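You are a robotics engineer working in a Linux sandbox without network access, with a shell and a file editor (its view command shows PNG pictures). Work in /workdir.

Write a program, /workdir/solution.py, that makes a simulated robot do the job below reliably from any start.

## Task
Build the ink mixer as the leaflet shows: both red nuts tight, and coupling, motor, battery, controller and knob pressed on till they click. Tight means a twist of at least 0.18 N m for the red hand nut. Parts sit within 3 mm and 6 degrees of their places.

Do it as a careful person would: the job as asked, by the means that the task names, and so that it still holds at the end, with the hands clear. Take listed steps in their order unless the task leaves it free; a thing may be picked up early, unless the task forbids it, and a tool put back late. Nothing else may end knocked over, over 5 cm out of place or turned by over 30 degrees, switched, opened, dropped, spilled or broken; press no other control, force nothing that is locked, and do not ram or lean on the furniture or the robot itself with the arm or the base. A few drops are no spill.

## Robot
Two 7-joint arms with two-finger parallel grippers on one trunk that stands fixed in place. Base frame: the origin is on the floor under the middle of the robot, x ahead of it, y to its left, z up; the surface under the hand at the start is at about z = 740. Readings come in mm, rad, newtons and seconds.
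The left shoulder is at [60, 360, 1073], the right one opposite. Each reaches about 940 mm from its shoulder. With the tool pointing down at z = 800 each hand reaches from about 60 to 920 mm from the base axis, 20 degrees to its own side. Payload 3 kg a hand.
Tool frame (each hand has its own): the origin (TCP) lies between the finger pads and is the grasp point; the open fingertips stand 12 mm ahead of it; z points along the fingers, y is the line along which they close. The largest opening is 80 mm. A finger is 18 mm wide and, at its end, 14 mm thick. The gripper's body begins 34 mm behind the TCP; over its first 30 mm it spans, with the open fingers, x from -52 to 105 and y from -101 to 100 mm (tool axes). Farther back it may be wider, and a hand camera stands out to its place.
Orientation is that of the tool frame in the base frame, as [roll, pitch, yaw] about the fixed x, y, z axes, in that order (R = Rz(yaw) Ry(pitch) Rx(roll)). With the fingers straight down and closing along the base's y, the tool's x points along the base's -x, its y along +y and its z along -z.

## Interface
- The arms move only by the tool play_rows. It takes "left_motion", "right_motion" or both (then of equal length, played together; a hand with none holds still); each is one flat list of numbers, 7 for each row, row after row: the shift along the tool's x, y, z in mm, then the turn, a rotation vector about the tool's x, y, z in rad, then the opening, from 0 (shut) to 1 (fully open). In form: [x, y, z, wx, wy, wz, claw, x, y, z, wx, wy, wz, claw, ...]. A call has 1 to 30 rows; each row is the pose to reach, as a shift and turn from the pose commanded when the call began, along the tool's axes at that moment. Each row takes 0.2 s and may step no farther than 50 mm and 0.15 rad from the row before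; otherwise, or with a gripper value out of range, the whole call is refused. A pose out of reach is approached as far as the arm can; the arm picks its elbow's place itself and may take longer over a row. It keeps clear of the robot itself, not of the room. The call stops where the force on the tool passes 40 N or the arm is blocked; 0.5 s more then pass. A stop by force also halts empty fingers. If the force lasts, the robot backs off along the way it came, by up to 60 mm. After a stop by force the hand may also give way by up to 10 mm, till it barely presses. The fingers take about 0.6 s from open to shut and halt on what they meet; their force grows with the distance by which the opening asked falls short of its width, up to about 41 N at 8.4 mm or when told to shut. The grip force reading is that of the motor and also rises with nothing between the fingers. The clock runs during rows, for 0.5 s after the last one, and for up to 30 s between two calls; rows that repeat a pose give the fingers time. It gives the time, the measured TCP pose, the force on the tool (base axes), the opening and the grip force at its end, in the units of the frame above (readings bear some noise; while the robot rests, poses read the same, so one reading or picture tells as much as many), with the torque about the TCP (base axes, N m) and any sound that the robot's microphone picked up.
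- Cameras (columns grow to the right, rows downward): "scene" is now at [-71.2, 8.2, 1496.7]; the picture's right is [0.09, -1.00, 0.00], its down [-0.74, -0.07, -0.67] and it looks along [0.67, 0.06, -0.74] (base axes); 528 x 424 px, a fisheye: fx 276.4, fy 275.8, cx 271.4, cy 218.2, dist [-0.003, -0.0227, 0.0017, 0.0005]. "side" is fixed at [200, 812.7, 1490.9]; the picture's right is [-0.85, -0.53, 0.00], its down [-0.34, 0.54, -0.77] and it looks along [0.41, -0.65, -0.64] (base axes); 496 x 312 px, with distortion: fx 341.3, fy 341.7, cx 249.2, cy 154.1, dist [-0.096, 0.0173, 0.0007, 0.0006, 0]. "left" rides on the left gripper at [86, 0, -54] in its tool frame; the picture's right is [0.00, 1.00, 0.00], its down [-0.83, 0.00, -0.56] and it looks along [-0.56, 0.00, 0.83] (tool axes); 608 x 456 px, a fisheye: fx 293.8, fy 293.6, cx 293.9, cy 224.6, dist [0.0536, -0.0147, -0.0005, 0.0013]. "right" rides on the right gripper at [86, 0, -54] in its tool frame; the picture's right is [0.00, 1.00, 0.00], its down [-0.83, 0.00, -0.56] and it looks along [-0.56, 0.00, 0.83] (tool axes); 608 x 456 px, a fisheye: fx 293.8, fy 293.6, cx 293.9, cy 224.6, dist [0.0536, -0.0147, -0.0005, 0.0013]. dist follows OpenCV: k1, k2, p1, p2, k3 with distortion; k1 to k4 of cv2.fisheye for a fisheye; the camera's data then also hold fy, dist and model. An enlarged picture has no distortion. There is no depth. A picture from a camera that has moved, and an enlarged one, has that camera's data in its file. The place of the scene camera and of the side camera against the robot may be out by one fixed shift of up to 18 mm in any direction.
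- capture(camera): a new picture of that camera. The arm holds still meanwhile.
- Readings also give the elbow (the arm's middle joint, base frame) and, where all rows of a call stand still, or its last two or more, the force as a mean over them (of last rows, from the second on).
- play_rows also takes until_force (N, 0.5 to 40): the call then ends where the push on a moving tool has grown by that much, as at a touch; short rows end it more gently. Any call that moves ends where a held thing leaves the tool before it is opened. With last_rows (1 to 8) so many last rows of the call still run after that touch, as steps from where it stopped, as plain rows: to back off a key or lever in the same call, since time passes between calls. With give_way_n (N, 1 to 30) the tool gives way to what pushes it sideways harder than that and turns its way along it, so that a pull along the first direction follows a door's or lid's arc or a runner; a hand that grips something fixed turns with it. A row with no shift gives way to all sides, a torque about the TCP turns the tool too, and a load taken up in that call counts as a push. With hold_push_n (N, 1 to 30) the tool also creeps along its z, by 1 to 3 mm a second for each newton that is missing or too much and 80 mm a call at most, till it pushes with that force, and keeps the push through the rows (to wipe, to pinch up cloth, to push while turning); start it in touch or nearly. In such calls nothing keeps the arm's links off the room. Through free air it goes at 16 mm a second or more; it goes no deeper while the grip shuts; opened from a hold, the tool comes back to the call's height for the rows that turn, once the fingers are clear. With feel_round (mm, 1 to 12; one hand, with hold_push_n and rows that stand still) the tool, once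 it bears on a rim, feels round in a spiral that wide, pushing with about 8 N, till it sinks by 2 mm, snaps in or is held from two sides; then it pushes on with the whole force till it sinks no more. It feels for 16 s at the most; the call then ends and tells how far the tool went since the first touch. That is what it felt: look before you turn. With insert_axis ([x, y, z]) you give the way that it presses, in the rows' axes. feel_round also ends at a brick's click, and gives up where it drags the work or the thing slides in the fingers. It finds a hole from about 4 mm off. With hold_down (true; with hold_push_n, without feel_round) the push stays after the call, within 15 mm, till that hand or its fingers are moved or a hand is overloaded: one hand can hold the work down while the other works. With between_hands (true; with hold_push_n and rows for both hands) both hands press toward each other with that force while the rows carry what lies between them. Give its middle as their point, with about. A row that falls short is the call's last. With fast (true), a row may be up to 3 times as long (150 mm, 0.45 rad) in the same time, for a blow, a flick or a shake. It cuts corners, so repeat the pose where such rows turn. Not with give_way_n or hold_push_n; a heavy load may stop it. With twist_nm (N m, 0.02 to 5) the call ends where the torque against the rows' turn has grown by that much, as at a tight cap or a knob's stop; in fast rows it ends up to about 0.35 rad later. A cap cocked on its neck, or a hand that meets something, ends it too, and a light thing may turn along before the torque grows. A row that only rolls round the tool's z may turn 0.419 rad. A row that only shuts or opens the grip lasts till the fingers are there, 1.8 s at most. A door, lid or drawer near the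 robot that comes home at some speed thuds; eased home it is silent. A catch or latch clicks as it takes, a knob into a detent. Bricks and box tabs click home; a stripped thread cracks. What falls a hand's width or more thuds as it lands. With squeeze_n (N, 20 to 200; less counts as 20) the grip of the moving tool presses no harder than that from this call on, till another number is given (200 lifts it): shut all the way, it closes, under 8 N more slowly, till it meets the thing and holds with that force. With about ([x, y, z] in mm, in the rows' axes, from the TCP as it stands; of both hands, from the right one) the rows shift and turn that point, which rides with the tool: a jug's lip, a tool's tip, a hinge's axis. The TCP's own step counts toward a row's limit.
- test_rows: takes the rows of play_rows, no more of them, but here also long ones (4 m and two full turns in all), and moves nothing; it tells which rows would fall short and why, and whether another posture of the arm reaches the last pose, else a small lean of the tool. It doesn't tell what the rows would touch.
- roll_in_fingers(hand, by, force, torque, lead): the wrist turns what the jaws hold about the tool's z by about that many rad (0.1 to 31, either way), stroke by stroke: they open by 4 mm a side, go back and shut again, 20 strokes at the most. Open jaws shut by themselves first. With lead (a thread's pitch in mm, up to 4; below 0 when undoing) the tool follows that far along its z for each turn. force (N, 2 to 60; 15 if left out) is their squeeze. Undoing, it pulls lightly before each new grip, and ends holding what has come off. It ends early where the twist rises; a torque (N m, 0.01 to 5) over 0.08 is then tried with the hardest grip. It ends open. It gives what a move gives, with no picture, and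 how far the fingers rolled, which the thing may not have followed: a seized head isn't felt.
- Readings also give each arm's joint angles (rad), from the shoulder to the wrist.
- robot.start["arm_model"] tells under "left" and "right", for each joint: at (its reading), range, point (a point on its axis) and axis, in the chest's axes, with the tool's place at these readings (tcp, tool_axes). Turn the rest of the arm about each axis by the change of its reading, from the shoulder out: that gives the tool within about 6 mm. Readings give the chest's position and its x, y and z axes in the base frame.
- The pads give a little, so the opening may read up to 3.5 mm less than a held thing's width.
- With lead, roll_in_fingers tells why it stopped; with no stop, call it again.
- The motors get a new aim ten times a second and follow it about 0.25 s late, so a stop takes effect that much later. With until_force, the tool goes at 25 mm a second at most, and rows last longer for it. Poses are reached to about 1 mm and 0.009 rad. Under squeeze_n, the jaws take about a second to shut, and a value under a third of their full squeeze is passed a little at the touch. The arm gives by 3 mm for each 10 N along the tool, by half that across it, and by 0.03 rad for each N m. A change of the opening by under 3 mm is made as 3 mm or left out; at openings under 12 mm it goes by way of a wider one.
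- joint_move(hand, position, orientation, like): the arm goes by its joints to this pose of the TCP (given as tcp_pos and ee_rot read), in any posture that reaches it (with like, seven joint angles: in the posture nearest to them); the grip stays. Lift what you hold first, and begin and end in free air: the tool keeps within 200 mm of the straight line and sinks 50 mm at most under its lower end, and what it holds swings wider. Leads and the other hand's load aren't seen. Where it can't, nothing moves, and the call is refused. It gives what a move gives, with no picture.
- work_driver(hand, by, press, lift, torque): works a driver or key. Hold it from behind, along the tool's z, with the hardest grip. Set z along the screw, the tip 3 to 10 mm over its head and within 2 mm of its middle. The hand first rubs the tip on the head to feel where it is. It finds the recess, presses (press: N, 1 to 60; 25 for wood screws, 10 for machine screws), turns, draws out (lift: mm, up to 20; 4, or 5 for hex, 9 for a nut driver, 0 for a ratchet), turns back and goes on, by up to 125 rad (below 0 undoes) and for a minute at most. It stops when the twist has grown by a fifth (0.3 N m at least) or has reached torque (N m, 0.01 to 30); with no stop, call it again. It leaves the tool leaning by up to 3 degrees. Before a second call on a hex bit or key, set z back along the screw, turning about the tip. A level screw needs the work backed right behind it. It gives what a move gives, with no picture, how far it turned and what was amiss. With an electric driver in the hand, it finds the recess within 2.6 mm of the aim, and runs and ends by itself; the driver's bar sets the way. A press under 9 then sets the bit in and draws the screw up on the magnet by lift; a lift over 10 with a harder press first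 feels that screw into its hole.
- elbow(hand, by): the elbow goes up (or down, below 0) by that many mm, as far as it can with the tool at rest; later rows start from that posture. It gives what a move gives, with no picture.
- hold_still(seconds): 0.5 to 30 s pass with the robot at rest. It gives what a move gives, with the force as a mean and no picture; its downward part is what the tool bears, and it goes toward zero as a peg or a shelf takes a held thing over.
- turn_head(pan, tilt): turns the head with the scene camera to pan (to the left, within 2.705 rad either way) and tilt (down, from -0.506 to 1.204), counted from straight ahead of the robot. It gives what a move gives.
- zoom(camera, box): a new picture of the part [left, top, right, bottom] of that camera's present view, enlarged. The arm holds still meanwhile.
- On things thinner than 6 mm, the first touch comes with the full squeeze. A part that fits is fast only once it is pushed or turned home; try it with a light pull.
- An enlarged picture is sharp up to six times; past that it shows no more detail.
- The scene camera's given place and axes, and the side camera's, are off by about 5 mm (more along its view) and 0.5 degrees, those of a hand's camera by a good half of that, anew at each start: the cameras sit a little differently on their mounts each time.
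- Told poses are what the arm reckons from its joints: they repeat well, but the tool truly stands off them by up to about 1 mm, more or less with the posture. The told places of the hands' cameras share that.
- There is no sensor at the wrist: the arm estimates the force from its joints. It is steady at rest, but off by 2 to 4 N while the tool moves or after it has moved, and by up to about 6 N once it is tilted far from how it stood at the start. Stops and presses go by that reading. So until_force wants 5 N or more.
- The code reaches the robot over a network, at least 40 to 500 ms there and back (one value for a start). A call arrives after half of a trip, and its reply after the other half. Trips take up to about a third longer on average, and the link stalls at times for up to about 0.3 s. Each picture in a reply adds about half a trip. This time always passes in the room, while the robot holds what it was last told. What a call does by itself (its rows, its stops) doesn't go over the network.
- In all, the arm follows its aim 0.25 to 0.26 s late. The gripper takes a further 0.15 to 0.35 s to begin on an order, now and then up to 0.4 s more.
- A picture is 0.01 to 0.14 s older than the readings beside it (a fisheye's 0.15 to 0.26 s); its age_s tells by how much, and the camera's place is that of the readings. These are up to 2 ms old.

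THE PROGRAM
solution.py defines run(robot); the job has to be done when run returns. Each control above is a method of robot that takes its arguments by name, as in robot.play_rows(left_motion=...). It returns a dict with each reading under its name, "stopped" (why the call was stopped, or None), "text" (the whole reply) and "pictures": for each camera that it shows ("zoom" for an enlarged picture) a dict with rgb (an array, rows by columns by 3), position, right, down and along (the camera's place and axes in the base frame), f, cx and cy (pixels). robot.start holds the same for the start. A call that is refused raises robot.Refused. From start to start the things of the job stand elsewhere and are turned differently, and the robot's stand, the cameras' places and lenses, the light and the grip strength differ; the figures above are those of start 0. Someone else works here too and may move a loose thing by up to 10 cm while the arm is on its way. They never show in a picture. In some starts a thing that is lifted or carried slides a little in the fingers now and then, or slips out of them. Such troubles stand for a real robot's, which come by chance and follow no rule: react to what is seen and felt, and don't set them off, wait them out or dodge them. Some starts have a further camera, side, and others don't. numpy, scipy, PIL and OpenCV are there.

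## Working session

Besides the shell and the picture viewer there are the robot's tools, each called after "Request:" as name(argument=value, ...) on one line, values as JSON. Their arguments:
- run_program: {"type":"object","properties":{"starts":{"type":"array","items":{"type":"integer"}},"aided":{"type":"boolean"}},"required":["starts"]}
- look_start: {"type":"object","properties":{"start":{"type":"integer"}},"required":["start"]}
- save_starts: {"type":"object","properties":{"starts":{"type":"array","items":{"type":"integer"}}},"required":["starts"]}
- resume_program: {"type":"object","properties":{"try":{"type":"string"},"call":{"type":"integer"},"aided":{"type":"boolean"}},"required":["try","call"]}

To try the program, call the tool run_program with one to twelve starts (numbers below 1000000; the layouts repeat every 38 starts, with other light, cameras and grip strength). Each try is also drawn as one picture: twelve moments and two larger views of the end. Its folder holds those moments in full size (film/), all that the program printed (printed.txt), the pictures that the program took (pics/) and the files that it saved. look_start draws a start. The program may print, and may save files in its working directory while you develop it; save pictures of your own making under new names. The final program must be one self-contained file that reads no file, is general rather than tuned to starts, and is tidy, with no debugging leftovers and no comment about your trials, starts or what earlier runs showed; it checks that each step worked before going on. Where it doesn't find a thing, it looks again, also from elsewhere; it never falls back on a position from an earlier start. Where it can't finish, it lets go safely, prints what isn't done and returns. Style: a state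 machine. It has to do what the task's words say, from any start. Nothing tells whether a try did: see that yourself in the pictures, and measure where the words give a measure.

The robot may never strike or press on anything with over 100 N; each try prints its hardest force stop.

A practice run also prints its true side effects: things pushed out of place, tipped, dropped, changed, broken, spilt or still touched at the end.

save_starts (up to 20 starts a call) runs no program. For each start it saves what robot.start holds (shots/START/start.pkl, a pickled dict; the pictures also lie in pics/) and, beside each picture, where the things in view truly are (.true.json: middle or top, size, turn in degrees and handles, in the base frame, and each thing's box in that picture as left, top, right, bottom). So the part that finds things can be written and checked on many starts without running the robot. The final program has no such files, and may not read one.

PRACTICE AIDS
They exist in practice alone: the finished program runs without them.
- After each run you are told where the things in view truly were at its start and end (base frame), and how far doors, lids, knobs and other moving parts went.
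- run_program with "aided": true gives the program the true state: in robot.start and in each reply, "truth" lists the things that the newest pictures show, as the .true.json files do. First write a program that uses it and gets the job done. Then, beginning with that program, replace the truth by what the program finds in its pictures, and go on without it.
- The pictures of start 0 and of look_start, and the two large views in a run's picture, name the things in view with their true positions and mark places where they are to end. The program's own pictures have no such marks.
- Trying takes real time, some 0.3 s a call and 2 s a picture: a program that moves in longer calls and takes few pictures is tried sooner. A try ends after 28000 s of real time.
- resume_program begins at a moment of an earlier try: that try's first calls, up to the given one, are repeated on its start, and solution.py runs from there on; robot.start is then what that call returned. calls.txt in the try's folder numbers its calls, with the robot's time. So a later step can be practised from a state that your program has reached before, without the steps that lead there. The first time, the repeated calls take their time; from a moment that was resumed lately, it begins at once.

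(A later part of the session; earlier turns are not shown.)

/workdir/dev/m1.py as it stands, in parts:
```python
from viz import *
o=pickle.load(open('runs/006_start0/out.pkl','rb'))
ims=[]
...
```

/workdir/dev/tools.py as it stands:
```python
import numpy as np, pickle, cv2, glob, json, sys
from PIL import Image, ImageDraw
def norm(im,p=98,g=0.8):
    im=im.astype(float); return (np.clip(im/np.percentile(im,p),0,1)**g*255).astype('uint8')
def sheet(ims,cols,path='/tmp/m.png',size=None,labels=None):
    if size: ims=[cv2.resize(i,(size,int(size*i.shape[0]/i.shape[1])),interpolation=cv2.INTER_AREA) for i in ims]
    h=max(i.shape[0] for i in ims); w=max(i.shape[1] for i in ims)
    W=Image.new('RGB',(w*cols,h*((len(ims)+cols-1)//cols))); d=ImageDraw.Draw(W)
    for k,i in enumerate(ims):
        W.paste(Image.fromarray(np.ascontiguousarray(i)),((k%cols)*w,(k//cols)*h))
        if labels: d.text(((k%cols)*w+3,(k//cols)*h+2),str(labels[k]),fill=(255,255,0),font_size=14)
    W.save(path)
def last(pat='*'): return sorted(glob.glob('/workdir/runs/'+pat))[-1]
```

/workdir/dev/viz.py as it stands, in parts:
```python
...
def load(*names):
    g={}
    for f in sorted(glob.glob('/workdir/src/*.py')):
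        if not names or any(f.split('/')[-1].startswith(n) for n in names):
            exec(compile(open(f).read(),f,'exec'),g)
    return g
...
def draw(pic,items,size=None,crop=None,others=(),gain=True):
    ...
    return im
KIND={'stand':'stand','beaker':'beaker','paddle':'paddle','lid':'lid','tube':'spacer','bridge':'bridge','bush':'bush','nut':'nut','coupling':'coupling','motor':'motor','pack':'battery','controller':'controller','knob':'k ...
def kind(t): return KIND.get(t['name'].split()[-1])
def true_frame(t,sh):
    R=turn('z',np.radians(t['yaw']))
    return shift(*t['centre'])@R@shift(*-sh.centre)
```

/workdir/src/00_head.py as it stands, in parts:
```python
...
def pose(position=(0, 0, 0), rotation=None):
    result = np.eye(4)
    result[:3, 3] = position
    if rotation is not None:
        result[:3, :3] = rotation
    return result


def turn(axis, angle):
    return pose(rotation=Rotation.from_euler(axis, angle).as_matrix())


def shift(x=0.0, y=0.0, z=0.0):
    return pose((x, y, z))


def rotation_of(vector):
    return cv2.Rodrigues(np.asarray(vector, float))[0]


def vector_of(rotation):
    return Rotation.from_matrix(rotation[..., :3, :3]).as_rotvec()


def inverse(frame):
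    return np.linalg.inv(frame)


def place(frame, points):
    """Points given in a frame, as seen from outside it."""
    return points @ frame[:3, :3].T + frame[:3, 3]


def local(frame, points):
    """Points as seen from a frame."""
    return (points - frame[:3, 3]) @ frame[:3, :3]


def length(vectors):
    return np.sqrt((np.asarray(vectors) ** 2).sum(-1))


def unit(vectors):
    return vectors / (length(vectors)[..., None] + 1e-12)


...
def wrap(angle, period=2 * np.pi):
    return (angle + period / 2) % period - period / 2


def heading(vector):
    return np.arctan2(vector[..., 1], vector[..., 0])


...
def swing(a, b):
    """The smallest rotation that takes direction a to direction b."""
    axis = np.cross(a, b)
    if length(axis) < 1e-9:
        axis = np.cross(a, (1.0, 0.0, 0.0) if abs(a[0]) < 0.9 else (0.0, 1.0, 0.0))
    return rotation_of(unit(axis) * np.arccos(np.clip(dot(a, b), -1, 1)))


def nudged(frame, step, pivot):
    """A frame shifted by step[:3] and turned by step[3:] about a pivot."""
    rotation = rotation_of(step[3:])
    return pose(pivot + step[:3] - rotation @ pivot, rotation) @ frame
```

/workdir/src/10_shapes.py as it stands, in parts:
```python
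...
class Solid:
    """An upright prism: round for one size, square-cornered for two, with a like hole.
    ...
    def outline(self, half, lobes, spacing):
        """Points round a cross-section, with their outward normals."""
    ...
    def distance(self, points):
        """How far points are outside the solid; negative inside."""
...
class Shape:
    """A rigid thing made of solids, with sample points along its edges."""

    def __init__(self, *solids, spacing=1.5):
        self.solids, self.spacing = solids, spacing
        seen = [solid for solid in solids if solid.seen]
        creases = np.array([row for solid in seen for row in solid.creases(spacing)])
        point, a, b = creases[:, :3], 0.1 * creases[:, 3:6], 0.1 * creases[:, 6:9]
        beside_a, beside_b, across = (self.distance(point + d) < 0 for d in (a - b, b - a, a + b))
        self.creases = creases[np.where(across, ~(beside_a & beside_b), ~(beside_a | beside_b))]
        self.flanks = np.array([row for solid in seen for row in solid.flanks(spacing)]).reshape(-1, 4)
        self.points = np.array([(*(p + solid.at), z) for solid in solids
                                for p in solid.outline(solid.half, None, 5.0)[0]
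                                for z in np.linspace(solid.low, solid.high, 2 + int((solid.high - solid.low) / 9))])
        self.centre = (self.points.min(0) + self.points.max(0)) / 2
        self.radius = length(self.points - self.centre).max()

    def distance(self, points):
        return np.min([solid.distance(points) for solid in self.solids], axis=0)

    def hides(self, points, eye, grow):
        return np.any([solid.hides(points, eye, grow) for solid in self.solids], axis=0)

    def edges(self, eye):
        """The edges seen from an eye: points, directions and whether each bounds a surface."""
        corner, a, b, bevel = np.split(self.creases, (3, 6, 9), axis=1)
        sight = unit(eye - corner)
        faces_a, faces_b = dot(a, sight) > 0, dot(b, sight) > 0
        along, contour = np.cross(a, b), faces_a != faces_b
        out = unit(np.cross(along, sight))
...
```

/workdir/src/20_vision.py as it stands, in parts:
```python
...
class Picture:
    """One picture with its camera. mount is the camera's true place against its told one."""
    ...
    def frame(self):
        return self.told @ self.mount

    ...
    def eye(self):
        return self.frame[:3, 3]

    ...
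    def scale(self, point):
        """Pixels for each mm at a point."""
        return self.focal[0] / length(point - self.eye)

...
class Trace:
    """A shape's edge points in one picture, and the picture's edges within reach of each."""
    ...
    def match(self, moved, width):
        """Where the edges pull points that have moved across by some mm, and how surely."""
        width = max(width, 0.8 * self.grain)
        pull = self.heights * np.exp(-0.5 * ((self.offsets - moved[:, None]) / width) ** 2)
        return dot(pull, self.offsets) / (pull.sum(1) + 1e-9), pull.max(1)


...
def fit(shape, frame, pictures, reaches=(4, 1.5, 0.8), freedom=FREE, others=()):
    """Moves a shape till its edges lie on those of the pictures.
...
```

View /tmp/m.png

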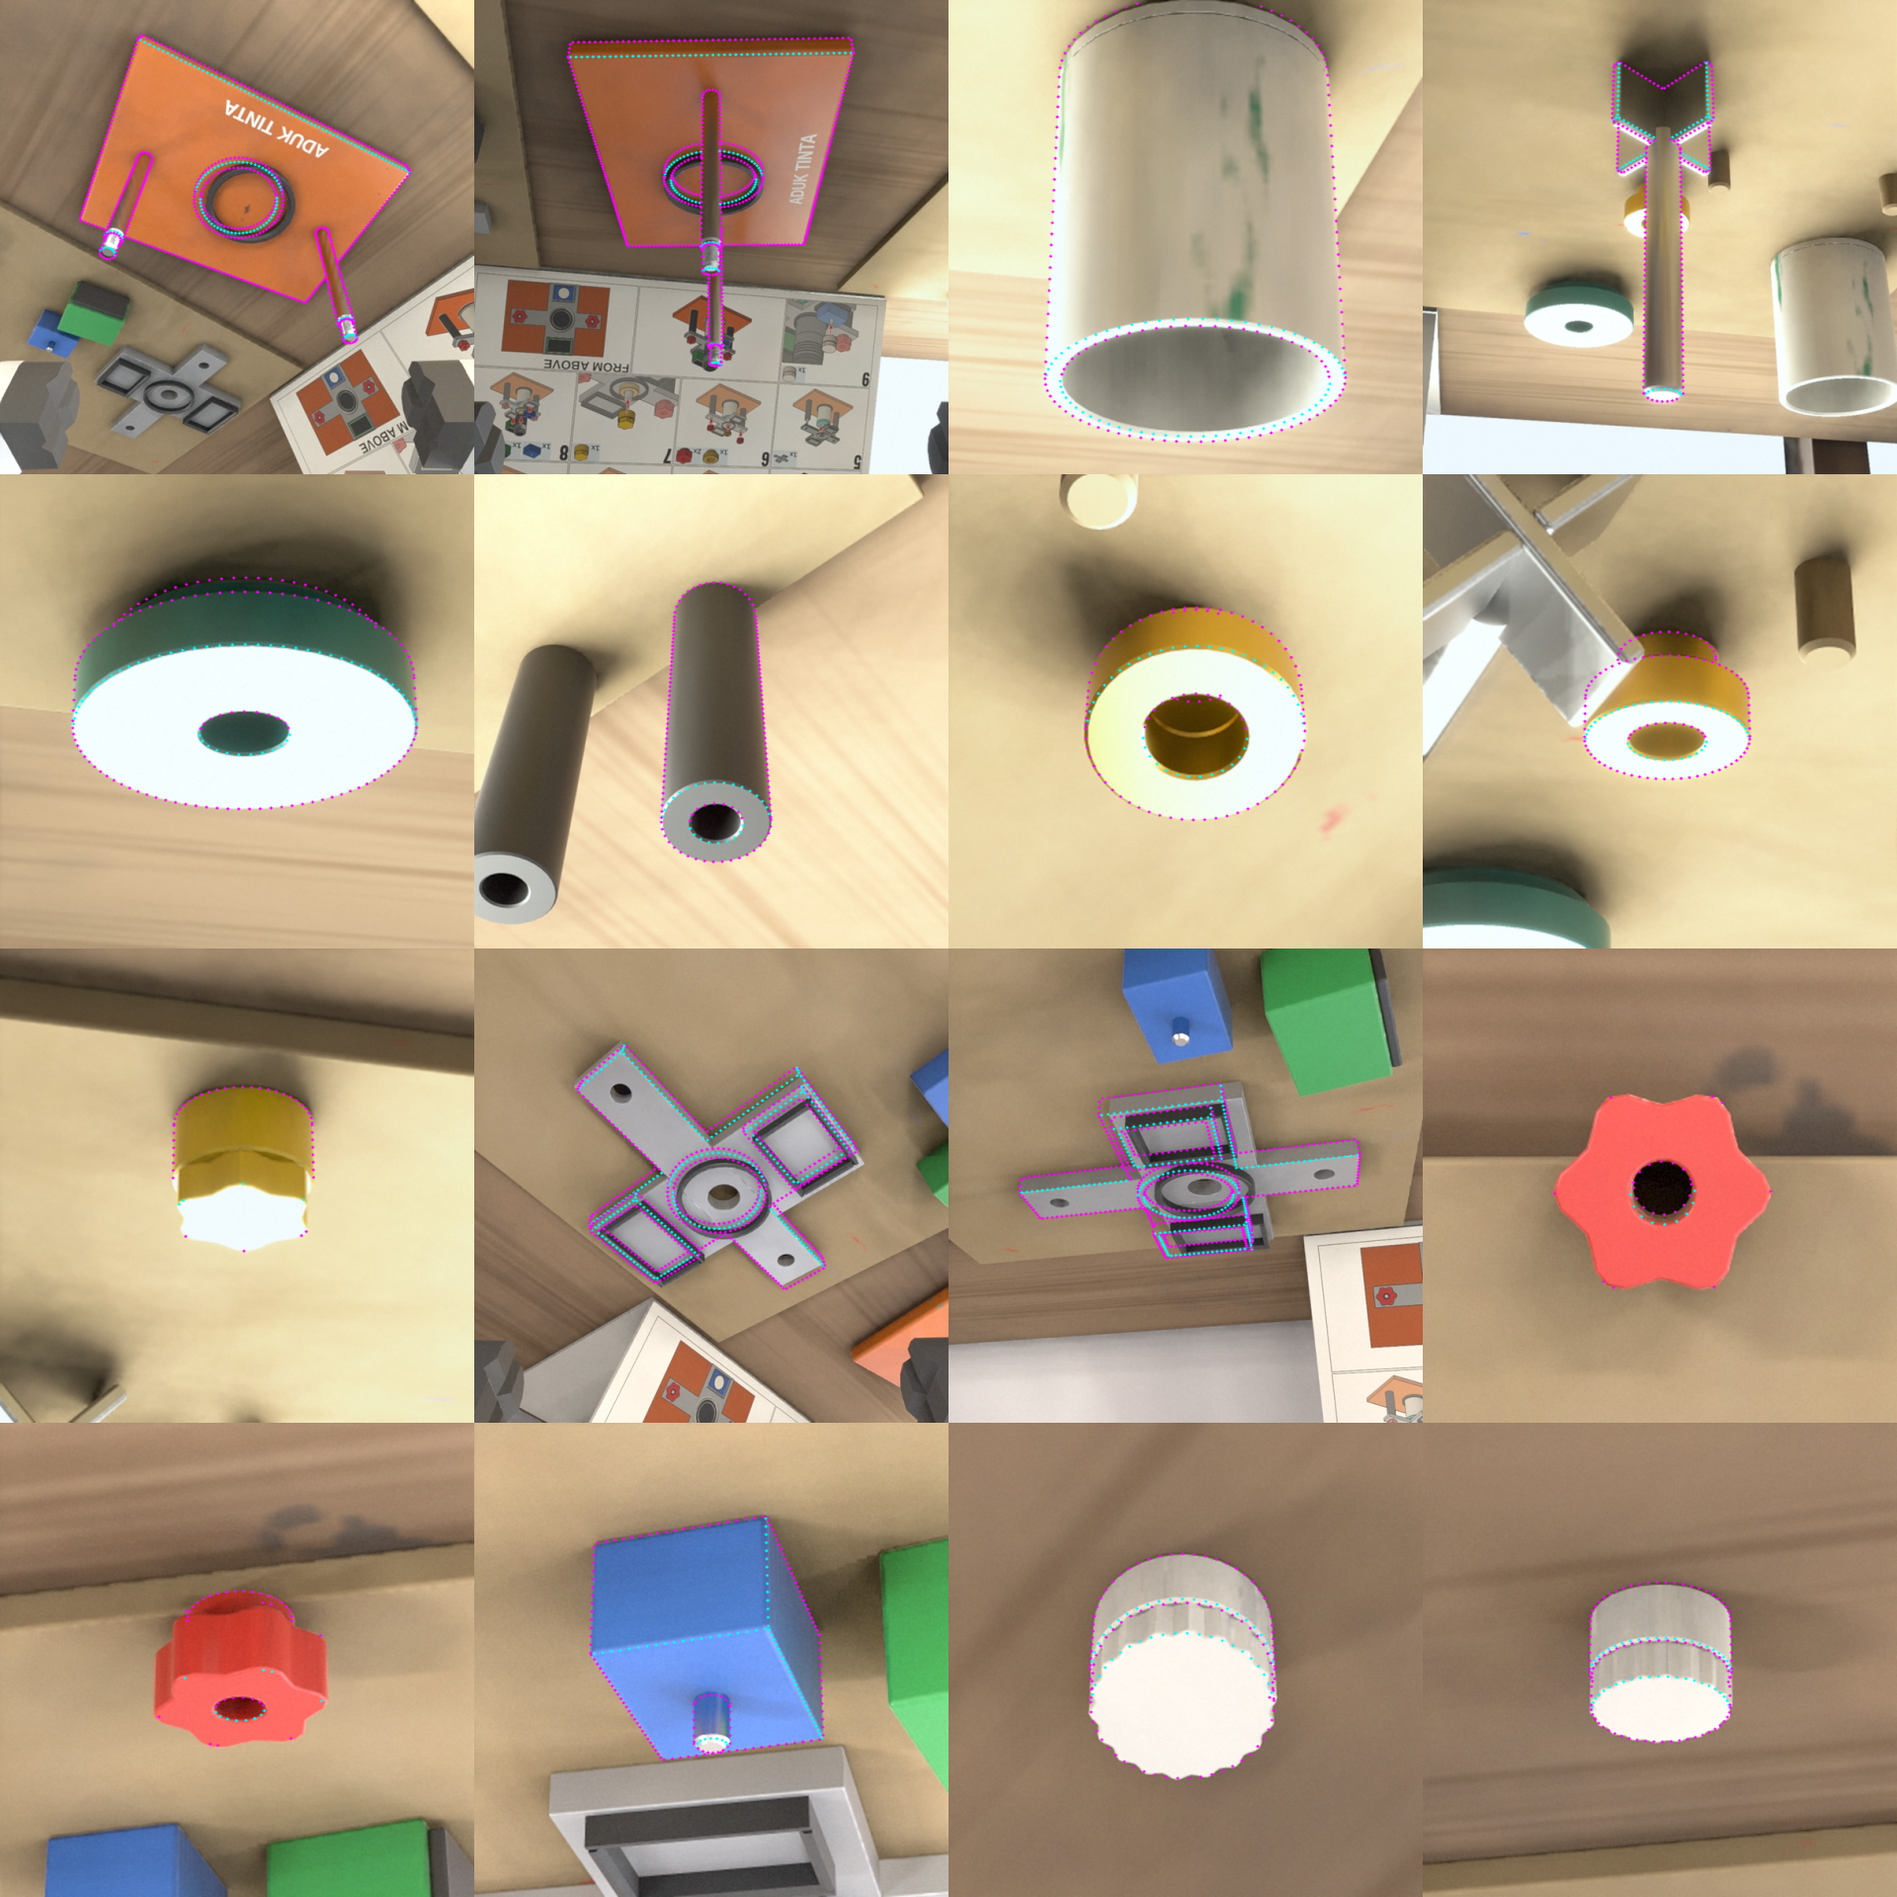

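```bash
cd /workdir; python3 - <<'E'
import re
s=open('src/10_shapes.py').read()
old=s[s.index('    """A rigid thing made of solids'):s.index('        self.flanks = ')]
new='''    """A rigid thing made of solids, with sample points along its edges.

    mouths are the rims of drilled holes, as (x, y, z, diameter).
    """

    def __init__(self, *solids, mouths=(), spacing=1.5):
        self.solids, self.spacing = solids, spacing
        seen = [solid for solid in solids if solid.seen]
        creases = []
        for solid in seen:
            rows = np.array(solid.creases(spacing))
            point, a, b = rows[:, :3], 0.1 * rows[:, 3:6], 0.1 * rows[:, 6:9]
            beside_a, beside_b, across = (
                sum((other.distance(point + step) < 0 for other in solids if other is not solid), np.zeros(len(rows))) > 0
                for step in (a - b, b - a, a + b))
            creases.append(rows[np.where(across, ~(beside_a & beside_b), ~(beside_a | beside_b))])
        for x, y, z, diameter in mouths:
            points, normals = Solid(diameter, (0, z)).outline(diameter / 2, None, spacing)
            creases.append([(*(p + (x, y)), z, *-n, 0, 0, 0, 1, 0.5) for p, n in zip(points, normals)])
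        self.creases = np.vstack(creases)
'''
s=s.replace(old,new); open('src/10_shapes.py','w').write(s)
E
cat >> src/20_vision.py <<'E'

def calibrate(things, pictures, reaches=(6, 3, 1.5, 0.8)):
    """Fits the cameras' mounts together with the poses of (shape, frame, freedom) things."""
    mounts = list({id(p.mount): p.mount for p in pictures}.values())
    frames = [frame for _, frame, _ in things]
    stiffness = np.diag(1 / np.concatenate([t[2] for t in things] + [(3, 3, 3, 0.006, 0.006, 0.006)] * len(mounts)) ** 2)
    gone = np.zeros(len(stiffness))
    for reach in reaches:
        traces, levers = [], []
        pivots = [place(frame, thing[0].centre) for thing, frame in zip(things, frames)]
        for index, (shape, _, _) in enumerate(things):
            others = [(t[0], f) for k, (t, f) in enumerate(zip(things, frames)) if k != index]
            for picture in pictures:
                trace = Trace(picture, shape, frames[index], reach, others)
                if len(trace.points):
                    lever = np.zeros((len(trace.points), len(gone) // 6, 6))
                    lever[:, index] = np.c_[trace.across, np.cross(trace.points - pivots[index], trace.across)]
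                    across = trace.across @ picture.frame[:3, :3]
                    slot = len(things) + [m is picture.mount for m in mounts].index(True)
                    lever[:, slot] = -np.c_[across, np.cross(local(picture.frame, trace.points), across)]
                    traces.append(trace)
                    levers.append(lever.reshape(len(lever), -1))
        step = np.zeros(len(gone))
        for width in reach * np.array([0.6, 0.5, 0.4, 0.3, 0.25, 0.2, 0.2]):
            system, pull = stiffness, -stiffness @ gone
            for trace, lever in zip(traces, levers):
                aim, sure = trace.match(lever @ step, width)
                weight = 0.03 * sure * trace.extent * np.where(trace.contour, 1, 0.4) / max(width, trace.grain) ** 2
                system, pull = system + (lever.T * weight) @ lever, pull + lever.T @ (weight * aim)
            step = np.linalg.solve(system, pull)
        gone, steps = gone + step, step.reshape(-1, 6)
        frames = [nudged(*each) for each in zip(frames, steps, pivots)]
        for mount, change in zip(mounts, steps[len(things):]):
            mount[:] = mount @ pose(change[:3], rotation_of(change[3:]))
    return frames

E
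cat > dev/dims.py <<'E'
from viz import *
from scipy.spatial import cKDTree
B={}
B['stand']=(lambda d:Shape(Solid((210,150),(0,d['t']),bevel=1.5),Solid(d['ro'],(d['t'],d['rz']),hole=d['ri'],at=(d['rx'],0)),*[Solid(s,z,at=(x,0)) for x in (d['p0'],d['p1']) for s,z in ((d['pd'],(d['t'],d['pz'])),(d['sd'],(d['pz'],d['top'])))],spacing=2),dict(t=12,ro=67,rz=19,ri=57.4,rx=-10,p0=-75,p1=75,pd=10,pz=110,sd=8,top=123))
B['beaker']=(lambda d:Shape(Solid(56,(0,d['h']),hole=d['i'],bevel=.3),Solid(d['i'],(0,3),seen=False)),dict(i=50,h=70))
B['paddle']=(lambda d:Shape(Solid((d['w'],d['t']),(0,d['h'])),Solid((d['t'],d['w']),(0,d['h'])),Solid(d['d'],(d['z'],116),bevel=2)),dict(w=46,t=3,h=24,d=12,z=20))
B['lid']=(lambda d:Shape(Solid(58,(d['z'],16),hole=d['i']),Solid(d['o'],(0,d['z']),hole=d['i'])),dict(z=6,i=15,o=48))
B['spacer']=(lambda d:Shape(Solid(24,(0,d['h']),hole=d['i'])),dict(i=11.5,h=88))
B['bridge']=(lambda d:Shape(Solid((186,d['w']),(0,d['t'])),Solid((d['cw'],152),(0,d['t']),at=(d['x'],0)),Solid(d['ro'],(d['t'],d['rz']),hole=d['ri'],at=(d['x'],0)),
   Solid((d['bx'],d['by']),(d['t'],d['bz']),hole=(d['bix'],d['biy']),at=(d['x'],d['b'])),Solid((d['cx'],d['cy']),(d['t'],d['cz']),hole=(d['cix'],d['ciy']),at=(d['x'],d['c'])),
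   mouths=[(d['h0'],0,d['t'],d['hd']),(d['h1'],0,d['t'],d['hd']),(d['x'],0,d['t'],d['md'])],spacing=2),dict(w=32,t=10,cw=58,x=-10,ro=56,rz=15,ri=49.4,bx=57,by=37,bz=17,bix=51,biy=31,b=55,cx=47,cy=37,cz=17,cix=41,ciy=31,c=-55,h0=-75,h1=75,hd=11.5,md=18))
B['bush']=(lambda d:Shape(Solid(28,(d['z'],17),hole=d['i']),Solid(d['o'],(0,d['z']),hole=d['i']),spacing=1),dict(z=8,i=13,o=17))
B['nut']=(lambda d:Shape(Solid(28,(d['z'],18),hole=d['i'],lobes=(6,d['l'])),Solid(d['o'],(0,d['z']),hole=d['i']),spacing=1),dict(z=5,i=8,l=2.4,o=18))
B['coupling']=(lambda d:Shape(Solid(24,(0,d['z']),hole=13),Solid(d['o'],(d['z'],19),lobes=(6,d['l'])),spacing=1),dict(z=11,o=23.5,l=2))
B['controller']=(lambda d:Shape(Solid((40,30),(0,d['z']),bevel=1),Solid(d['d'],(d['z'],d['h']),at=(d['x'],0),bevel=1.5),spacing=1),dict(z=22,d=6,h=31,x=0))
B['knob']=(lambda d:Shape(Solid(24,(0,d['z']),hole=6),Solid(d['o'],(d['z'],18)),spacing=1),dict(z=11,o=23.2))
B['battery']=(lambda d:Shape(Solid((50,30),(0,d['z']),bevel=1),Solid((d['x'],d['y']),(d['z'],40),bevel=1)),dict(z=36,x=46,y=26))
def fitdims(k,views,build=None,d=None):
    if build is None: build,d=B[k]
    d=dict(d); keys=list(d); frs=[v[1] for v in views]
    for reach in (2.5,1.5,1,.8,.6,.6):
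        sh=build(d); var=[build({**d,q:d[q]+.11}) for q in keys]
        n=len(keys)+6*len(views); A=np.diag(np.r_[np.ones(len(keys))*2,np.tile([.01,.01,.01,3e4,3e4,1],len(views))]); b=np.zeros(n); Ls=[];ts=[]
        for j,(pic,_) in enumerate(views):
            frs[j]=fit(sh,frs[j],[pic],reaches=(reach*1.5,reach),freedom=(5,5,5,.01,.01,.1)).frame
            t=Trace(pic,sh,frs[j],reach,()); L=np.zeros((len(t.points),n))
            for i,v in enumerate(var):
                P=place(frs[j],v.edges(local(frs[j],pic.eye))[0]); dd,ix=cKDTree(P).query(t.points)
                L[:,i]=np.where(dd<.2,dot(P[ix]-t.points,t.across)/.11,0)
            L[:,len(keys)+6*j:len(keys)+6*j+6]=np.c_[t.across,np.cross(t.points-place(frs[j],sh.centre),t.across)]
            Ls.append(L);ts.append(t)
        st=np.zeros(n)
        for w in (.5,.4,.3,.3):
            S=A.copy();b=np.zeros(n)
            for t,L in zip(ts,Ls):
                aim,sure=t.match(L@st,w*reach); W=sure*t.extent*np.where(t.contour,1,.3)
                S+=(L.T*W)@L; b+=L.T@(W*aim)
            st=np.linalg.solve(S,b)
        for i,q in enumerate(keys): d[q]+=st[i]
        for j in range(len(views)): frs[j]=nudged(frs[j],st[len(keys)+6*j:len(keys)+6*j+6],place(frs[j],sh.centre))
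    sh=build(d)
    print(k,{q:round(float(v),2) for q,v in d.items()},[round(float(fit(sh,f,[v[0]],reaches=(.8,)).share),2) for v,f in zip(views,frs)])
    return sh,frs
if __name__=='__main__':
    o=pickle.load(open('runs/006_start0/out.pkl','rb')); ims=[]
    for k in B:
        sh=B[k][0](B[k][1]); views=[]
        for i,(h,t,p,r) in enumerate(o):
            if t=='cal' or kind(t)!=k or i==30: continue
            pic=Picture(p,np.eye(4)); fr=true_frame(t,sh)
            if k=='battery':
                c=[shift(*t['centre'])@turn('z',np.radians(t['yaw']))@turn('x',a)@shift(*-sh.centre) for a in (np.pi/2,-np.pi/2)]
            else: c=[fr]
            f=max((fit(sh,x,[pic],reaches=(6,3,1.5,.8),freedom=(10,10,10,.01,.01,.2)) for x in c),key=lambda f:f.evidence)
            views.append((pic,f.frame))
        sh,frs=fitdims(k,views)
        if k in('stand','bridge'): ims+=[draw(v[0],[(sh,f)]) for v,f in zip(views,frs)][:2]
        if k in('nut','coupling'): ims+=[draw(views[1][0],[(sh,frs[1])])]
    sheet(ims,3)
E
python3 dev/dims.py
```

```text
stand {'t': 10.9, 'ro': 67.82, 'rz': 18.52, 'ri': 57.6, 'rx': -10.27, 'p0': -75.46, 'p1': 74.84, 'pd': 9.77, 'pz': 107.9, 'sd': 8.04, 'top': 120.05} [0.82, 0.78, 0.71]
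beaker {'i': 49.64, 'h': 68.86} [0.88, 0.86, 0.84]
paddle {'w': 46.07, 't': 2.77, 'h': 23.05, 'd': 11.63, 'z': 18.9} [0.72, 0.68, 0.68, 0.7]
lid {'z': 5.63, 'i': 15.32, 'o': 47.66} [0.92, 0.92, 0.95]
spacer {'i': 11.06, 'h': 88.76} [0.88, 0.89, 0.92, 0.94, 0.84, 0.91, 0.92, 0.93]
bridge {'w': 32.32, 't': 9.51, 'cw': 62.27, 'x': -9.9, 'ro': 55.24, 'rz': 15.17, 'ri': 49.27, 'bx': 56.92, 'by': 35.89, 'bz': 15.99, 'bix': 51.1, 'biy': 31.24, 'b': 55.62, 'cx': 46.81, 'cy': 36.79, 'cz': 16.65, 'cix': 41.33, 'ciy': 31.06, 'c': -56.0, 'h0': -74.94, 'h1': 74.93, 'hd': 10.33, 'md': 18.33} [0.83, 0.83, 0.76]
bush {'z': 7.81, 'i': 13.1, 'o': 18.06} [0.9, 0.89]
nut {'z': 6.26, 'i': 8.12, 'l': 2.51, 'o': 17.14} [0.96, 0.88, 0.86, 0.85, 0.96, 0.88, 0.85, 0.83]
coupling {'z': 12.22, 'o': 23.82, 'l': 1.82} [0.93, 0.9, 0.93, 0.91]
controller {'z': 22.01, 'd': 6.11, 'h': 31.41, 'x': 0.3} [0.94, 0.91, 0.91, 0.89]
knob {'z': 11.4, 'o': 23.69} [0.9, 0.86, 0.87, 0.86]
battery {'z': 36.1, 'x': 46.21, 'y': 26.2} [0.92, 0.91, 0.84]
```

View /tmp/m.png

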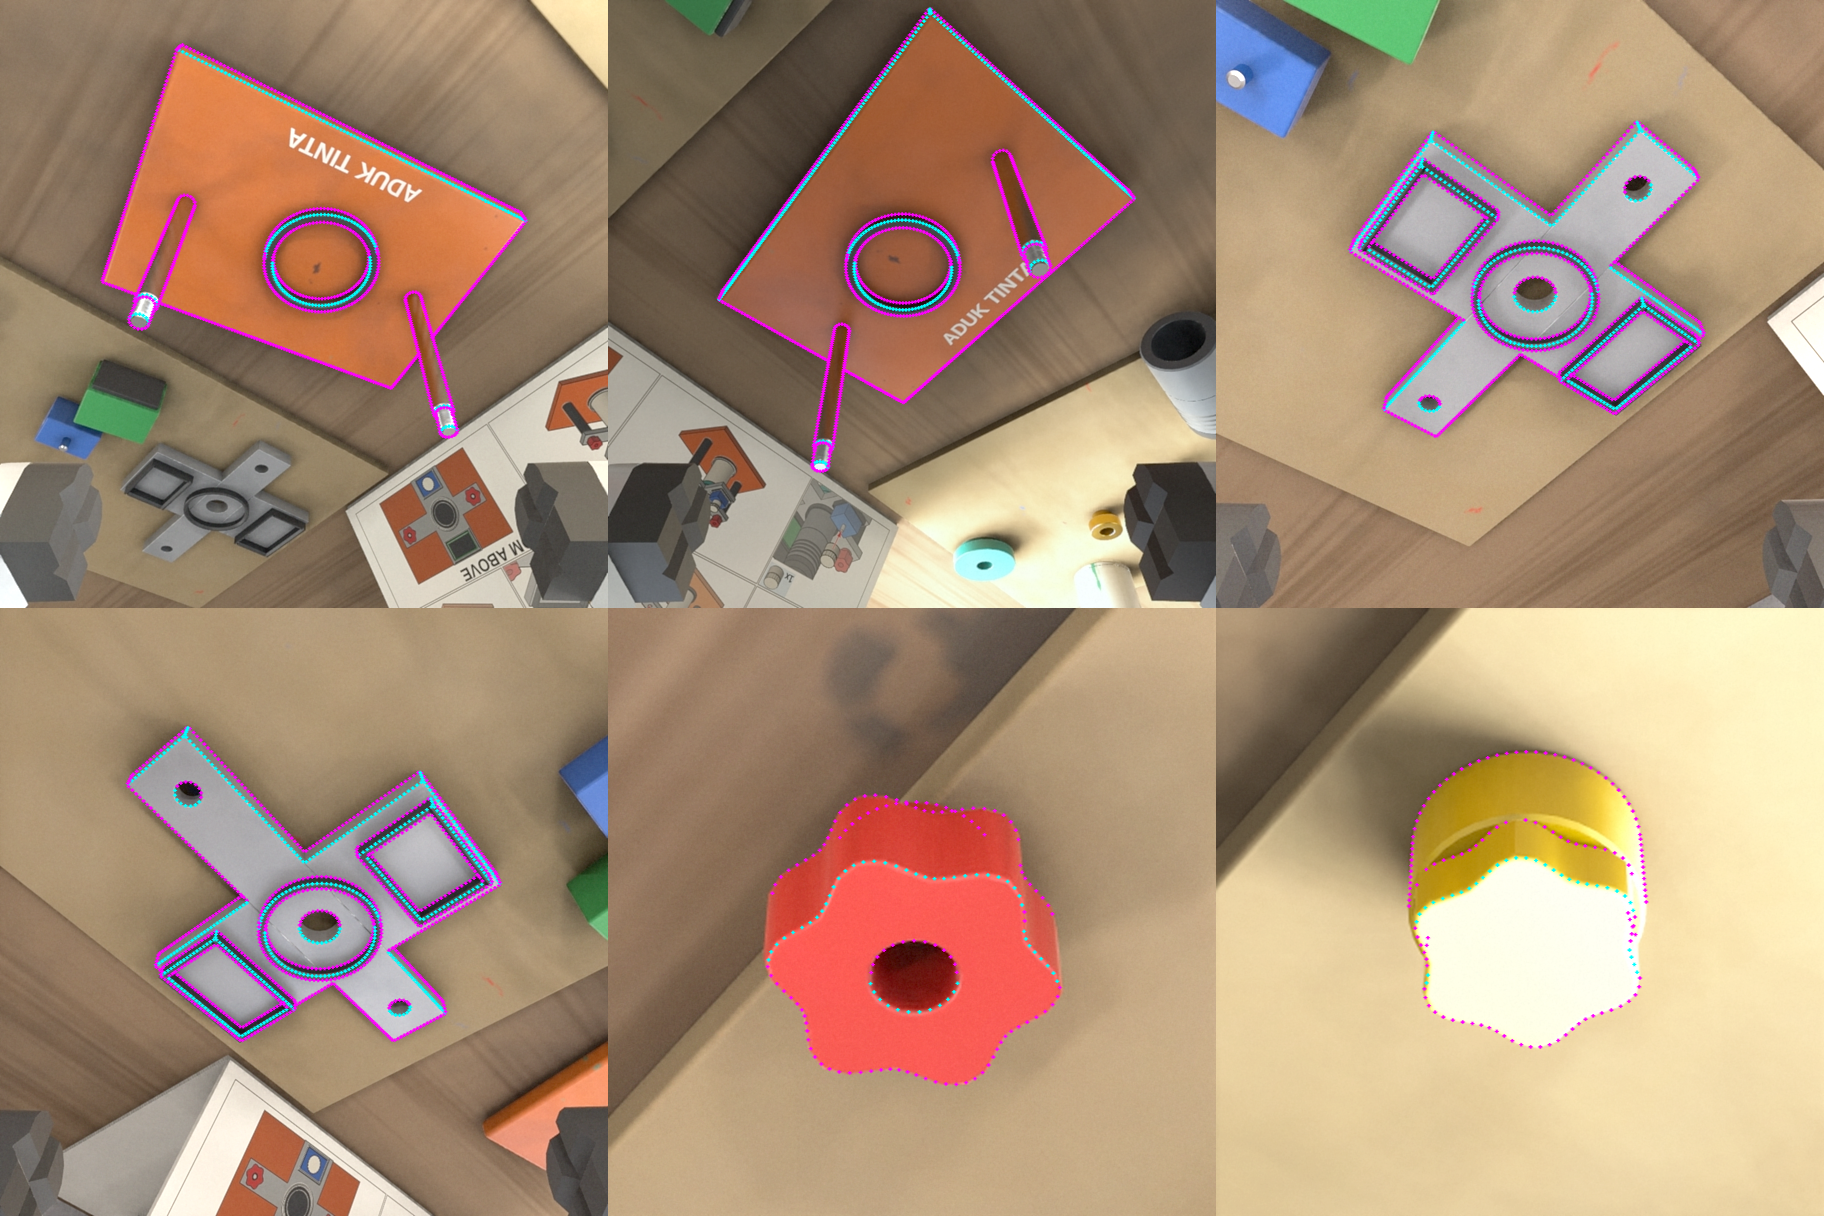

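```bash
cd /workdir; cat > src/15_parts.py <<'E'

POST, HUB = 75.0, -10.0
SHAPES = dict(
    stand=Shape(Solid((210, 150), (0, 12), bevel=1.5), Solid(67.6, (12, 19), hole=57.6, at=(HUB, 0)),
                *[Solid(size, z, at=(x, 0)) for x in (-POST, POST) for size, z in ((10, (12, 109)), (8, (109, 122)))],
                spacing=3),
    beaker=Shape(Solid(56, (0, 70), hole=50), Solid(50, (0, 3), seen=False), spacing=2.5),
    paddle=Shape(Solid((46, 3), (0, 23)), Solid((3, 46), (0, 23)), Solid(12, (19, 116), bevel=2), spacing=2),
    lid=Shape(Solid(58, (6, 16), hole=15.2), Solid(48, (0, 6), hole=15.2), spacing=2),
    spacer=Shape(Solid(24, (0, 88), hole=11), spacing=2),
    bridge=Shape(Solid((186, 32), (0, 10)), Solid((62, 152), (0, 10), at=(HUB, 0)),
                 Solid(55.2, (10, 15.5), hole=49.2, at=(HUB, 0)),
                 Solid((57, 37), (10, 17), hole=(51.2, 31.2), at=(HUB, 56)),
                 Solid((47, 37), (10, 17), hole=(41.2, 31.2), at=(HUB, -56)),
                 mouths=((-POST, 0, 10, 10.4), (POST, 0, 10, 10.4), (HUB, 0, 10, 18.4)), spacing=3),
    bush=Shape(Solid(28, (8, 17), hole=13), Solid(17.6, (0, 8), hole=13)),
    nut=Shape(Solid(28, (6, 18), hole=8, lobes=(6, 2.5)), Solid(17, (0, 6), hole=8)),
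    coupling=Shape(Solid(24, (0, 12), hole=12.5), Solid(23.8, (12, 19), lobes=(6, 1.8))),
    motor=Shape(Solid(48, (0, 84), hole=30), spacing=2.5),
    battery=Shape(Solid((50, 30), (0, 36), bevel=1), Solid((46, 26), (36, 40), bevel=1), spacing=2),
    controller=Shape(Solid((40, 30), (0, 22), bevel=1), Solid(6, (22, 31), bevel=1.5)),
    knob=Shape(Solid(24, (0, 11.2), hole=6.4), Solid(23.5, (11.2, 18))),
)

FINGER = Shape(Solid((18, 15), (-7, 12), at=(0, 7.5)), Solid((19, 15), (-15, -5), at=(0, 14.5)),
               Solid((21, 15), (-34, -14), at=(0, 19.5)), spacing=4)
PALM = Shape(Solid((42, 204), (-104, -34)), spacing=8)

E
cat > src/30_arm.py <<'E'

# ------------------------------------------------------------------ arms

DOWN = pose(rotation=np.diag([-1.0, 1.0, -1.0]))
WIDE = 80.0


def tool_at(position, yaw=0.0, pitch=0.0):
    """A tool pose pointing down, turned by yaw and then pitched about its closing line."""
    return pose(position) @ turn("z", yaw) @ DOWN @ turn("y", pitch)


class Linkage:
    """The kinematics of one arm, for many postures at a time."""

    def __init__(self, model, chest):
        self.axes = np.array(model["axis"]) @ chest[:3, :3].T
        self.points = place(chest, np.array(model["point"]))
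        self.rest = np.array(model["at"])
        self.low, self.high = np.array(model["range"]).T
        self.tool = chest @ pose(model["tcp"], Rotation.from_matrix(np.array(model["tool_axes"]).T).as_matrix())
        self.skews = np.cross(np.eye(3)[None], unit(self.axes)[:, None])

    def forward(self, joints):
        """The tool's poses, and the joints' axes and points."""
        rotation, origin = np.tile(np.eye(3), (len(joints), 1, 1)), np.zeros((len(joints), 3))
        axes, points = [], []
        for axis, point, skew, angle in zip(self.axes, self.points, self.skews, (joints - self.rest).T):
            axes.append(rotation @ axis)
            points.append(rotation @ point + origin)
            angle = angle[:, None, None]
            rotation = rotation @ (np.eye(3) + np.sin(angle) * skew + (1 - np.cos(angle)) * (skew @ skew))
            origin = points[-1] - rotation @ point
        tools = np.tile(np.eye(4), (len(joints), 1, 1))
        tools[:, :3, :3], tools[:, :3, 3] = rotation, origin
        return tools @ self.tool, np.stack(axes, 1), np.stack(points, 1)

    def solve(self, targets, seed=None, rounds=30):
        """Elbow-up postures for tool poses, and by how many mm each misses."""
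        if seed is None:
            bearing = heading(targets[:, :3, 3] - self.points[0]) * self.axes[0, 2]
            seed = np.tile((0, 0.4, 0, 1.9, 0, 0.9, 0), (len(targets), 1)) + np.outer(bearing, np.eye(7)[0])
            x = np.einsum("nij,ni->nj", self.forward(seed)[0][:, :3, :3], targets[:, :3, 0])
            seed[:, 6] += heading(x) * self.roll_sign
        joints = np.broadcast_to(seed, (len(targets), 7)).copy()
        middle, half = (self.high + self.low) / 2, (self.high - self.low) / 2
        for _ in range(rounds):
            tools, axes, points = self.forward(joints)
            error = np.c_[(targets[:, :3, 3] - tools[:, :3, 3]) / 300, vector_of(targets @ tools.transpose(0, 2, 1) if False else targets[:, :3, :3] @ tools[:, :3, :3].transpose(0, 2, 1))]
            jacobian = np.concatenate([np.cross(axes, tools[:, None, :3, 3] - points) / 300, axes], 2)
            ease = -0.3 * ((joints - middle) / half) ** 7 * (1, 1, 1, 0, 1, 1, 0) - 0.1 * joints * (0, 0, 1, 0, 0.3, 0, 0)
            wanted = error - np.einsum("nji,nj->ni", jacobian, ease)
            gram = jacobian.transpose(0, 2, 1) @ jacobian + 1e-3 * np.eye(6)
            step = ease + (jacobian @ np.linalg.solve(gram, wanted[..., None]))[..., 0]
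            joints += step * np.minimum(1, 0.4 / (np.abs(step).max(1, keepdims=True) + 1e-9))
            joints[:, :6] = np.clip(joints[:, :6], self.low[:6] + 0.05, self.high[:6] - 0.05)
        joints[:, 6] = middle[6] + wrap(joints[:, 6] - middle[6])
        return joints, 300 * length(error)

    @property
    def roll_sign(self):
        return np.sign(dot(self.axes[6], self.tool[:3, 2]))


class Arm:
    """One arm with its gripper and camera."""

    def __init__(self, robot, side):
        self.robot, self.side, self.reply = robot, side, robot.start
        self.out = 1 if side == "left" else -1
        chest = pose(robot.start["chest position"], np.array(robot.start["chest axes"]).T)
        self.linkage = Linkage(robot.start["arm_model"][side], chest)
        self.opening = WIDE
        self.mount = np.eye(4)
        self.lens = robot.start["pictures"][side]
        self.camera = inverse(self.tool) @ Picture(self.lens, np.eye(4)).told

    def reading(self, name):
        return np.array(self.reply[f"{self.side}_{name}"], float)

    @property
    def tool(self):
        return pose(self.reading("tcp_pos"), Rotation.from_euler("xyz", self.reading("ee_rot")).as_matrix())

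    @property
    def width(self):
        return float(self.reading("gripper_width"))

    @property
    def joints(self):
        return self.reading("joint angles")

    def play(self, frames, **options):
        """Plays tool poses as rows. Tells whether they ran to their end."""
        for first in range(0, len(frames), 30):
            steps = inverse(self.tool) @ np.array(frames[first:first + 30])
            rows = np.c_[steps[:, :3, 3], vector_of(steps), np.full(len(steps), self.opening / WIDE)]
            self.reply = self.robot.play_rows(**{f"{self.side}_motion": rows.ravel().tolist()}, **options)
            if self.reply["stopped"]:
                return False
        return True

    def path(self, start, target, pace=1.0):
        """Eased poses on a straight line, rolling the way that the wrist allows."""
        tilt = vector_of(swing(start[:3, 2], target[:3, 2]))
        roll = heading((rotation_of(tilt) @ start[:3, :3]).T @ target[:3, 0])
        way = target[:3, 3] - start[:3, 3]
        if abs(roll) > 0.3:
            wrist = self.linkage.solve(np.array([start, target]))[0][:, 6]
            wrist[0] = self.joints[6] + wrap(wrist[0] - self.joints[6])
            roll += 2 * np.pi * round((self.linkage.roll_sign * (wrist[1] - wrist[0]) - roll) / (2 * np.pi))
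        cruise = max(length(way) / 42, np.hypot(length(tilt), roll) / 0.13) / pace
        speeds = np.ones(1) if cruise < 0.3 else np.r_[0.5, np.ones(int(cruise)), 0.5]
        return [pose(start[:3, 3] + s * way, rotation_of(s * tilt) @ start[:3, :3]) @ turn("z", s * roll)
                for s in np.cumsum(speeds) / speeds.sum()]

    def move(self, target, pace=1.0, **options):
        return self.play(self.path(self.tool, target, pace), **options)

    def jaws(self, opening, **options):
        self.opening = float(np.clip(opening, 0, WIDE))
        self.play([self.tool] * 2, **options)

    def blinds(self):
        """The fingers and the palm, as things that hide others."""
        finger = shift(y=self.width / 2)
        return [(FINGER, self.tool @ finger), (FINGER, self.tool @ turn("z", np.pi) @ finger), (PALM, self.tool)]

    def look(self):
        return Picture(self.robot.capture(camera=self.side)["pictures"][self.side], self.mount, self.blinds())

    def zoom(self, points, margin=8.0):
        """An enlarged picture of the place round some points."""
        view = Picture(self.lens, self.mount)
        view.told = self.tool @ self.camera
        pixels = view.pixels(points)
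        size = np.array(view.rgb.shape[1::-1])
        middle = (pixels.min(0) + pixels.max(0)) / 2
        half = max(np.ptp(pixels, axis=0).max() / 2 + margin * view.scale(points.mean(0)), size[0] / 14)
        box = np.r_[np.clip(middle - half, 0, size - 20), np.clip(middle + half, 20, size)]
        data = self.robot.zoom(camera=self.side, box=box.tolist())["pictures"]["zoom"]
        return Picture(data, self.mount, self.blinds())

    def viewpoint(self, point, distance, yaw, pitch=0.0):
        """The tool pose that has a point in the middle of the camera's view."""
        tool = tool_at((0, 0, 0), yaw, pitch)
        return pose(point - place(tool @ self.camera, UP * distance)) @ tool

E
sed -i 's/vector_of(targets @ tools.transpose(0, 2, 1) if False else targets/vector_of(targets/' src/30_arm.py
cat > dev/e1.py <<'E'
import pickle
def truth(robot,name):
    return [t for t in robot.start['truth'] if name in t['name']]
def tframe(t,sh): return shift(*t['centre'])@turn('z',np.radians(t['yaw']))@shift(*-sh.centre)
def err(a,T):
    d=a.tool; return (d[:3,3]-T[:3,3]).round(2),(vector_of(d[:3,:3]@T[:3,:3].T)*1000).round(0)
def run(robot):
    np.set_printoptions(suppress=True,linewidth=160)
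    L,R=Arm(robot,'left'),Arm(robot,'right'); sh=SHAPES['stand']; S=tframe(truth(robot,'stand')[0],sh); out={}
    pics=[]
    for a,b,yaws in ((L,R,(-1.3,-0.4,0.6,-2.4)),(R,L,(0,.7,1.4,2.2))):
        b.move(tool_at((420,b.out*430,1080)))
        for yaw in yaws:
            T=a.viewpoint(place(S,np.array([0,0,40.])),300,yaw)
            if a is R: T=a.viewpoint(place(S,np.array([0,0,40.])),330,yaw,-.15 if yaw>1 else 0)
            q,e=a.linkage.solve(T[None]); 
            if e[0]>3: print('skip',yaw,e); continue
            t0=a.reply['time']; a.move(T); p=a.zoom(place(S,sh.points)); pics.append(p)
            print(a.side,yaw,*err(a,T),'drift',(p.told[:3,3]-(a.tool@a.camera)[:3,3]).round(2),a.joints.round(2),q[0].round(2),round(a.reply['time']-t0,1),a.reply['stopped'])
    S,=calibrate([(sh,S,(20,20,.05,.0005,.0005,.3))],pics)
    print(S.round(3),[ (a.mount[:3,3].round(2),(vector_of(a.mount)*1000).round(1)) for a in (L,R)])
    for p in pics:
        f=fit(sh,S,[p],reaches=(1.5,.8)); print((f.frame[:3,3]-S[:3,3]).round(2),(vector_of(f.frame@inverse(S))*1000).round(1),round(f.share,2))
    out['cal']=pics; out['S']=S
    R.move(tool_at((420,-430,1080)))
    L.move(tool_at((600,200,1020)))
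    post=place(S,np.array([75.,0,122]))
    out['stud']=[]
    for yaw,pitch in ((-.9,0),(0,.3)):
        L.move(L.viewpoint(post,170,yaw,pitch)); out['stud'].append(L.zoom(post[None]-UP*12,20)); out['stud'].append(L.zoom(place(S,np.array([[-10,0,15.]])),45))
    T=tool_at(post+UP*60); L.move(T); print('arrive',*err(L,T))
    for i in range(3): L.move(T); print('again',*err(L,T))
    for d in (.2,.2,.2,.5,-.5,-.2,1,-1,2,-3):
        T0=L.tool; T=shift(d,d,0)@T0; L.move(T); print(d,(L.tool[:3,3]-T0[:3,3]).round(2),L.reading('ft_force'))
    L.jaws(20)
    # the palm's bulk: the post under the tool's -x side
    for off in (24,29,36,46,56):
        yaw=heading(S[:3,0])
        T=tool_at(post+UP*25+S[:3,0]*-off,yaw) if False else tool_at(post+UP*25+S[:3,0]*off,yaw+np.pi)
        L.move(T); f0=L.reading('ft_force')
        L.move(shift(z=-95)@T,pace=.3,until_force=7)
        print(off,local(L.tool,post).round(1),L.reply['stopped'],L.reading('ft_force')-f0,L.reading('moment'))
        if off==24: print(L.reply['text'])
        L.move(T)
    L.move(shift(z=120)@L.tool)
    m=truth(robot,'motor')[0]; P=np.array(m['centre']); out['motor']=[]
    for yaw,pitch,d in ((0,0,260),(1.3,0.2,280),(-1.5,.2,300)):
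        L.move(L.viewpoint(P,d,yaw,pitch)); out['motor'].append(L.zoom(P[None],58))
    L.jaws(80)
    ring=place(S,np.array([-10.,0,25]))
    T=tool_at(ring,heading(S[:3,0])+np.pi-0.8)
    L.move(shift(z=170)@T); L.move(shift(z=30)@T,until_force=10); print(L.reply['stopped']);L.move(T,until_force=10); print(L.reply['stopped'],*err(L,T))
    L.reply=robot.hold_still(seconds=.5); f0=L.reading('mean force')
    L.jaws(0); print(L.reply['text'][:400])
    L.move(shift(z=30)@L.tool,pace=.2); L.reply=robot.hold_still(seconds=1); print('weight',L.reading('mean force')-f0,L.width,L.reading('moment'))
    out['held']=L.look()
    T2=tool_at((500,60,ring[2]+30),0.4); L.move(T2,pace=.4); L.move(shift(z=-34)@T2,until_force=8); print(L.reply['stopped'],L.tool[:3,3],L.reading('ft_force'))
    L.jaws(80); L.move(shift(z=200)@L.tool); out['end']=L.look()
    for v in out.values():
        for p in (v if isinstance(v,list) else [v]):
            if isinstance(p,Picture): p.levels={}; p.blinds=[]
    pickle.dump({k:([p.__dict__ for p in v] if isinstance(v,list) else v.__dict__ if isinstance(v,Picture) else v) for k,v in out.items()},open('out.pkl','wb'))
E
cat src/*.py dev/e1.py > solution.py; python3 - <<'E'
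import sys; sys.path.insert(0,'dev')
from viz import *
import time
class R: start=pickle.load(open('shots/0/start.pkl','rb'))
for s in ('left','right'):
    a=Arm(R,s); print(a.linkage.roll_sign,(a.linkage.forward(a.joints[None])[0][0]-a.tool).round(2)[:3,3])
    T=np.array([tool_at((x,a.out*y,780),yaw) for x,y,yaw in ((500,100,0),(850,360,1),(870,360,-1),(700,-100,3),(400,500,-2))])
    t=time.time(); q,e=a.linkage.solve(T); print(q.round(2),e.round(2),time.time()-t)
E
```

```text
-1.0 [-0.02 -0.54  0.21]
[[ 0.53  0.46  0.    2.33 -0.    0.35  0.53]
 [ 0.    1.24  0.    0.84 -0.    1.07  1.  ]
 [-0.    1.55  0.    0.25 -0.    1.33 -1.  ]
 [ 0.62  1.22  0.    0.86 -0.    1.06 -2.66]
 [-0.39  0.24 -0.    2.79 -0.    0.11 -2.39]] [0.   0.03 7.95 0.02 0.01] 0.010071039199829102
1.0 [0.09 0.75 0.54]
[[ 0.53  0.46 -0.    2.33 -0.    0.35  0.53]
 [-0.    1.23  0.    0.84  0.    1.07 -1.  ]
 [-0.    1.55  0.    0.26 -0.    1.32  1.  ]
 [ 0.62  1.22  0.    0.87  0.    1.06 -2.38]
 [-0.39  0.24 -0.    2.79 -0.    0.11  1.61]] [0.   0.02 7.75 0.02 0.01] 0.009452104568481445
```

```bash
cd /workdir; sed -i 's/(1.3,0.2,280),(-1.5,.2,300)/(1.3,-0.2,280),(-1.5,-.2,300)/; s/((-.9,0),(0,.3))/((-.9,0),(0,-.25))/' dev/e1.py; cat src/*.py dev/e1.py > solution.py
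```

```text
(no output)
```

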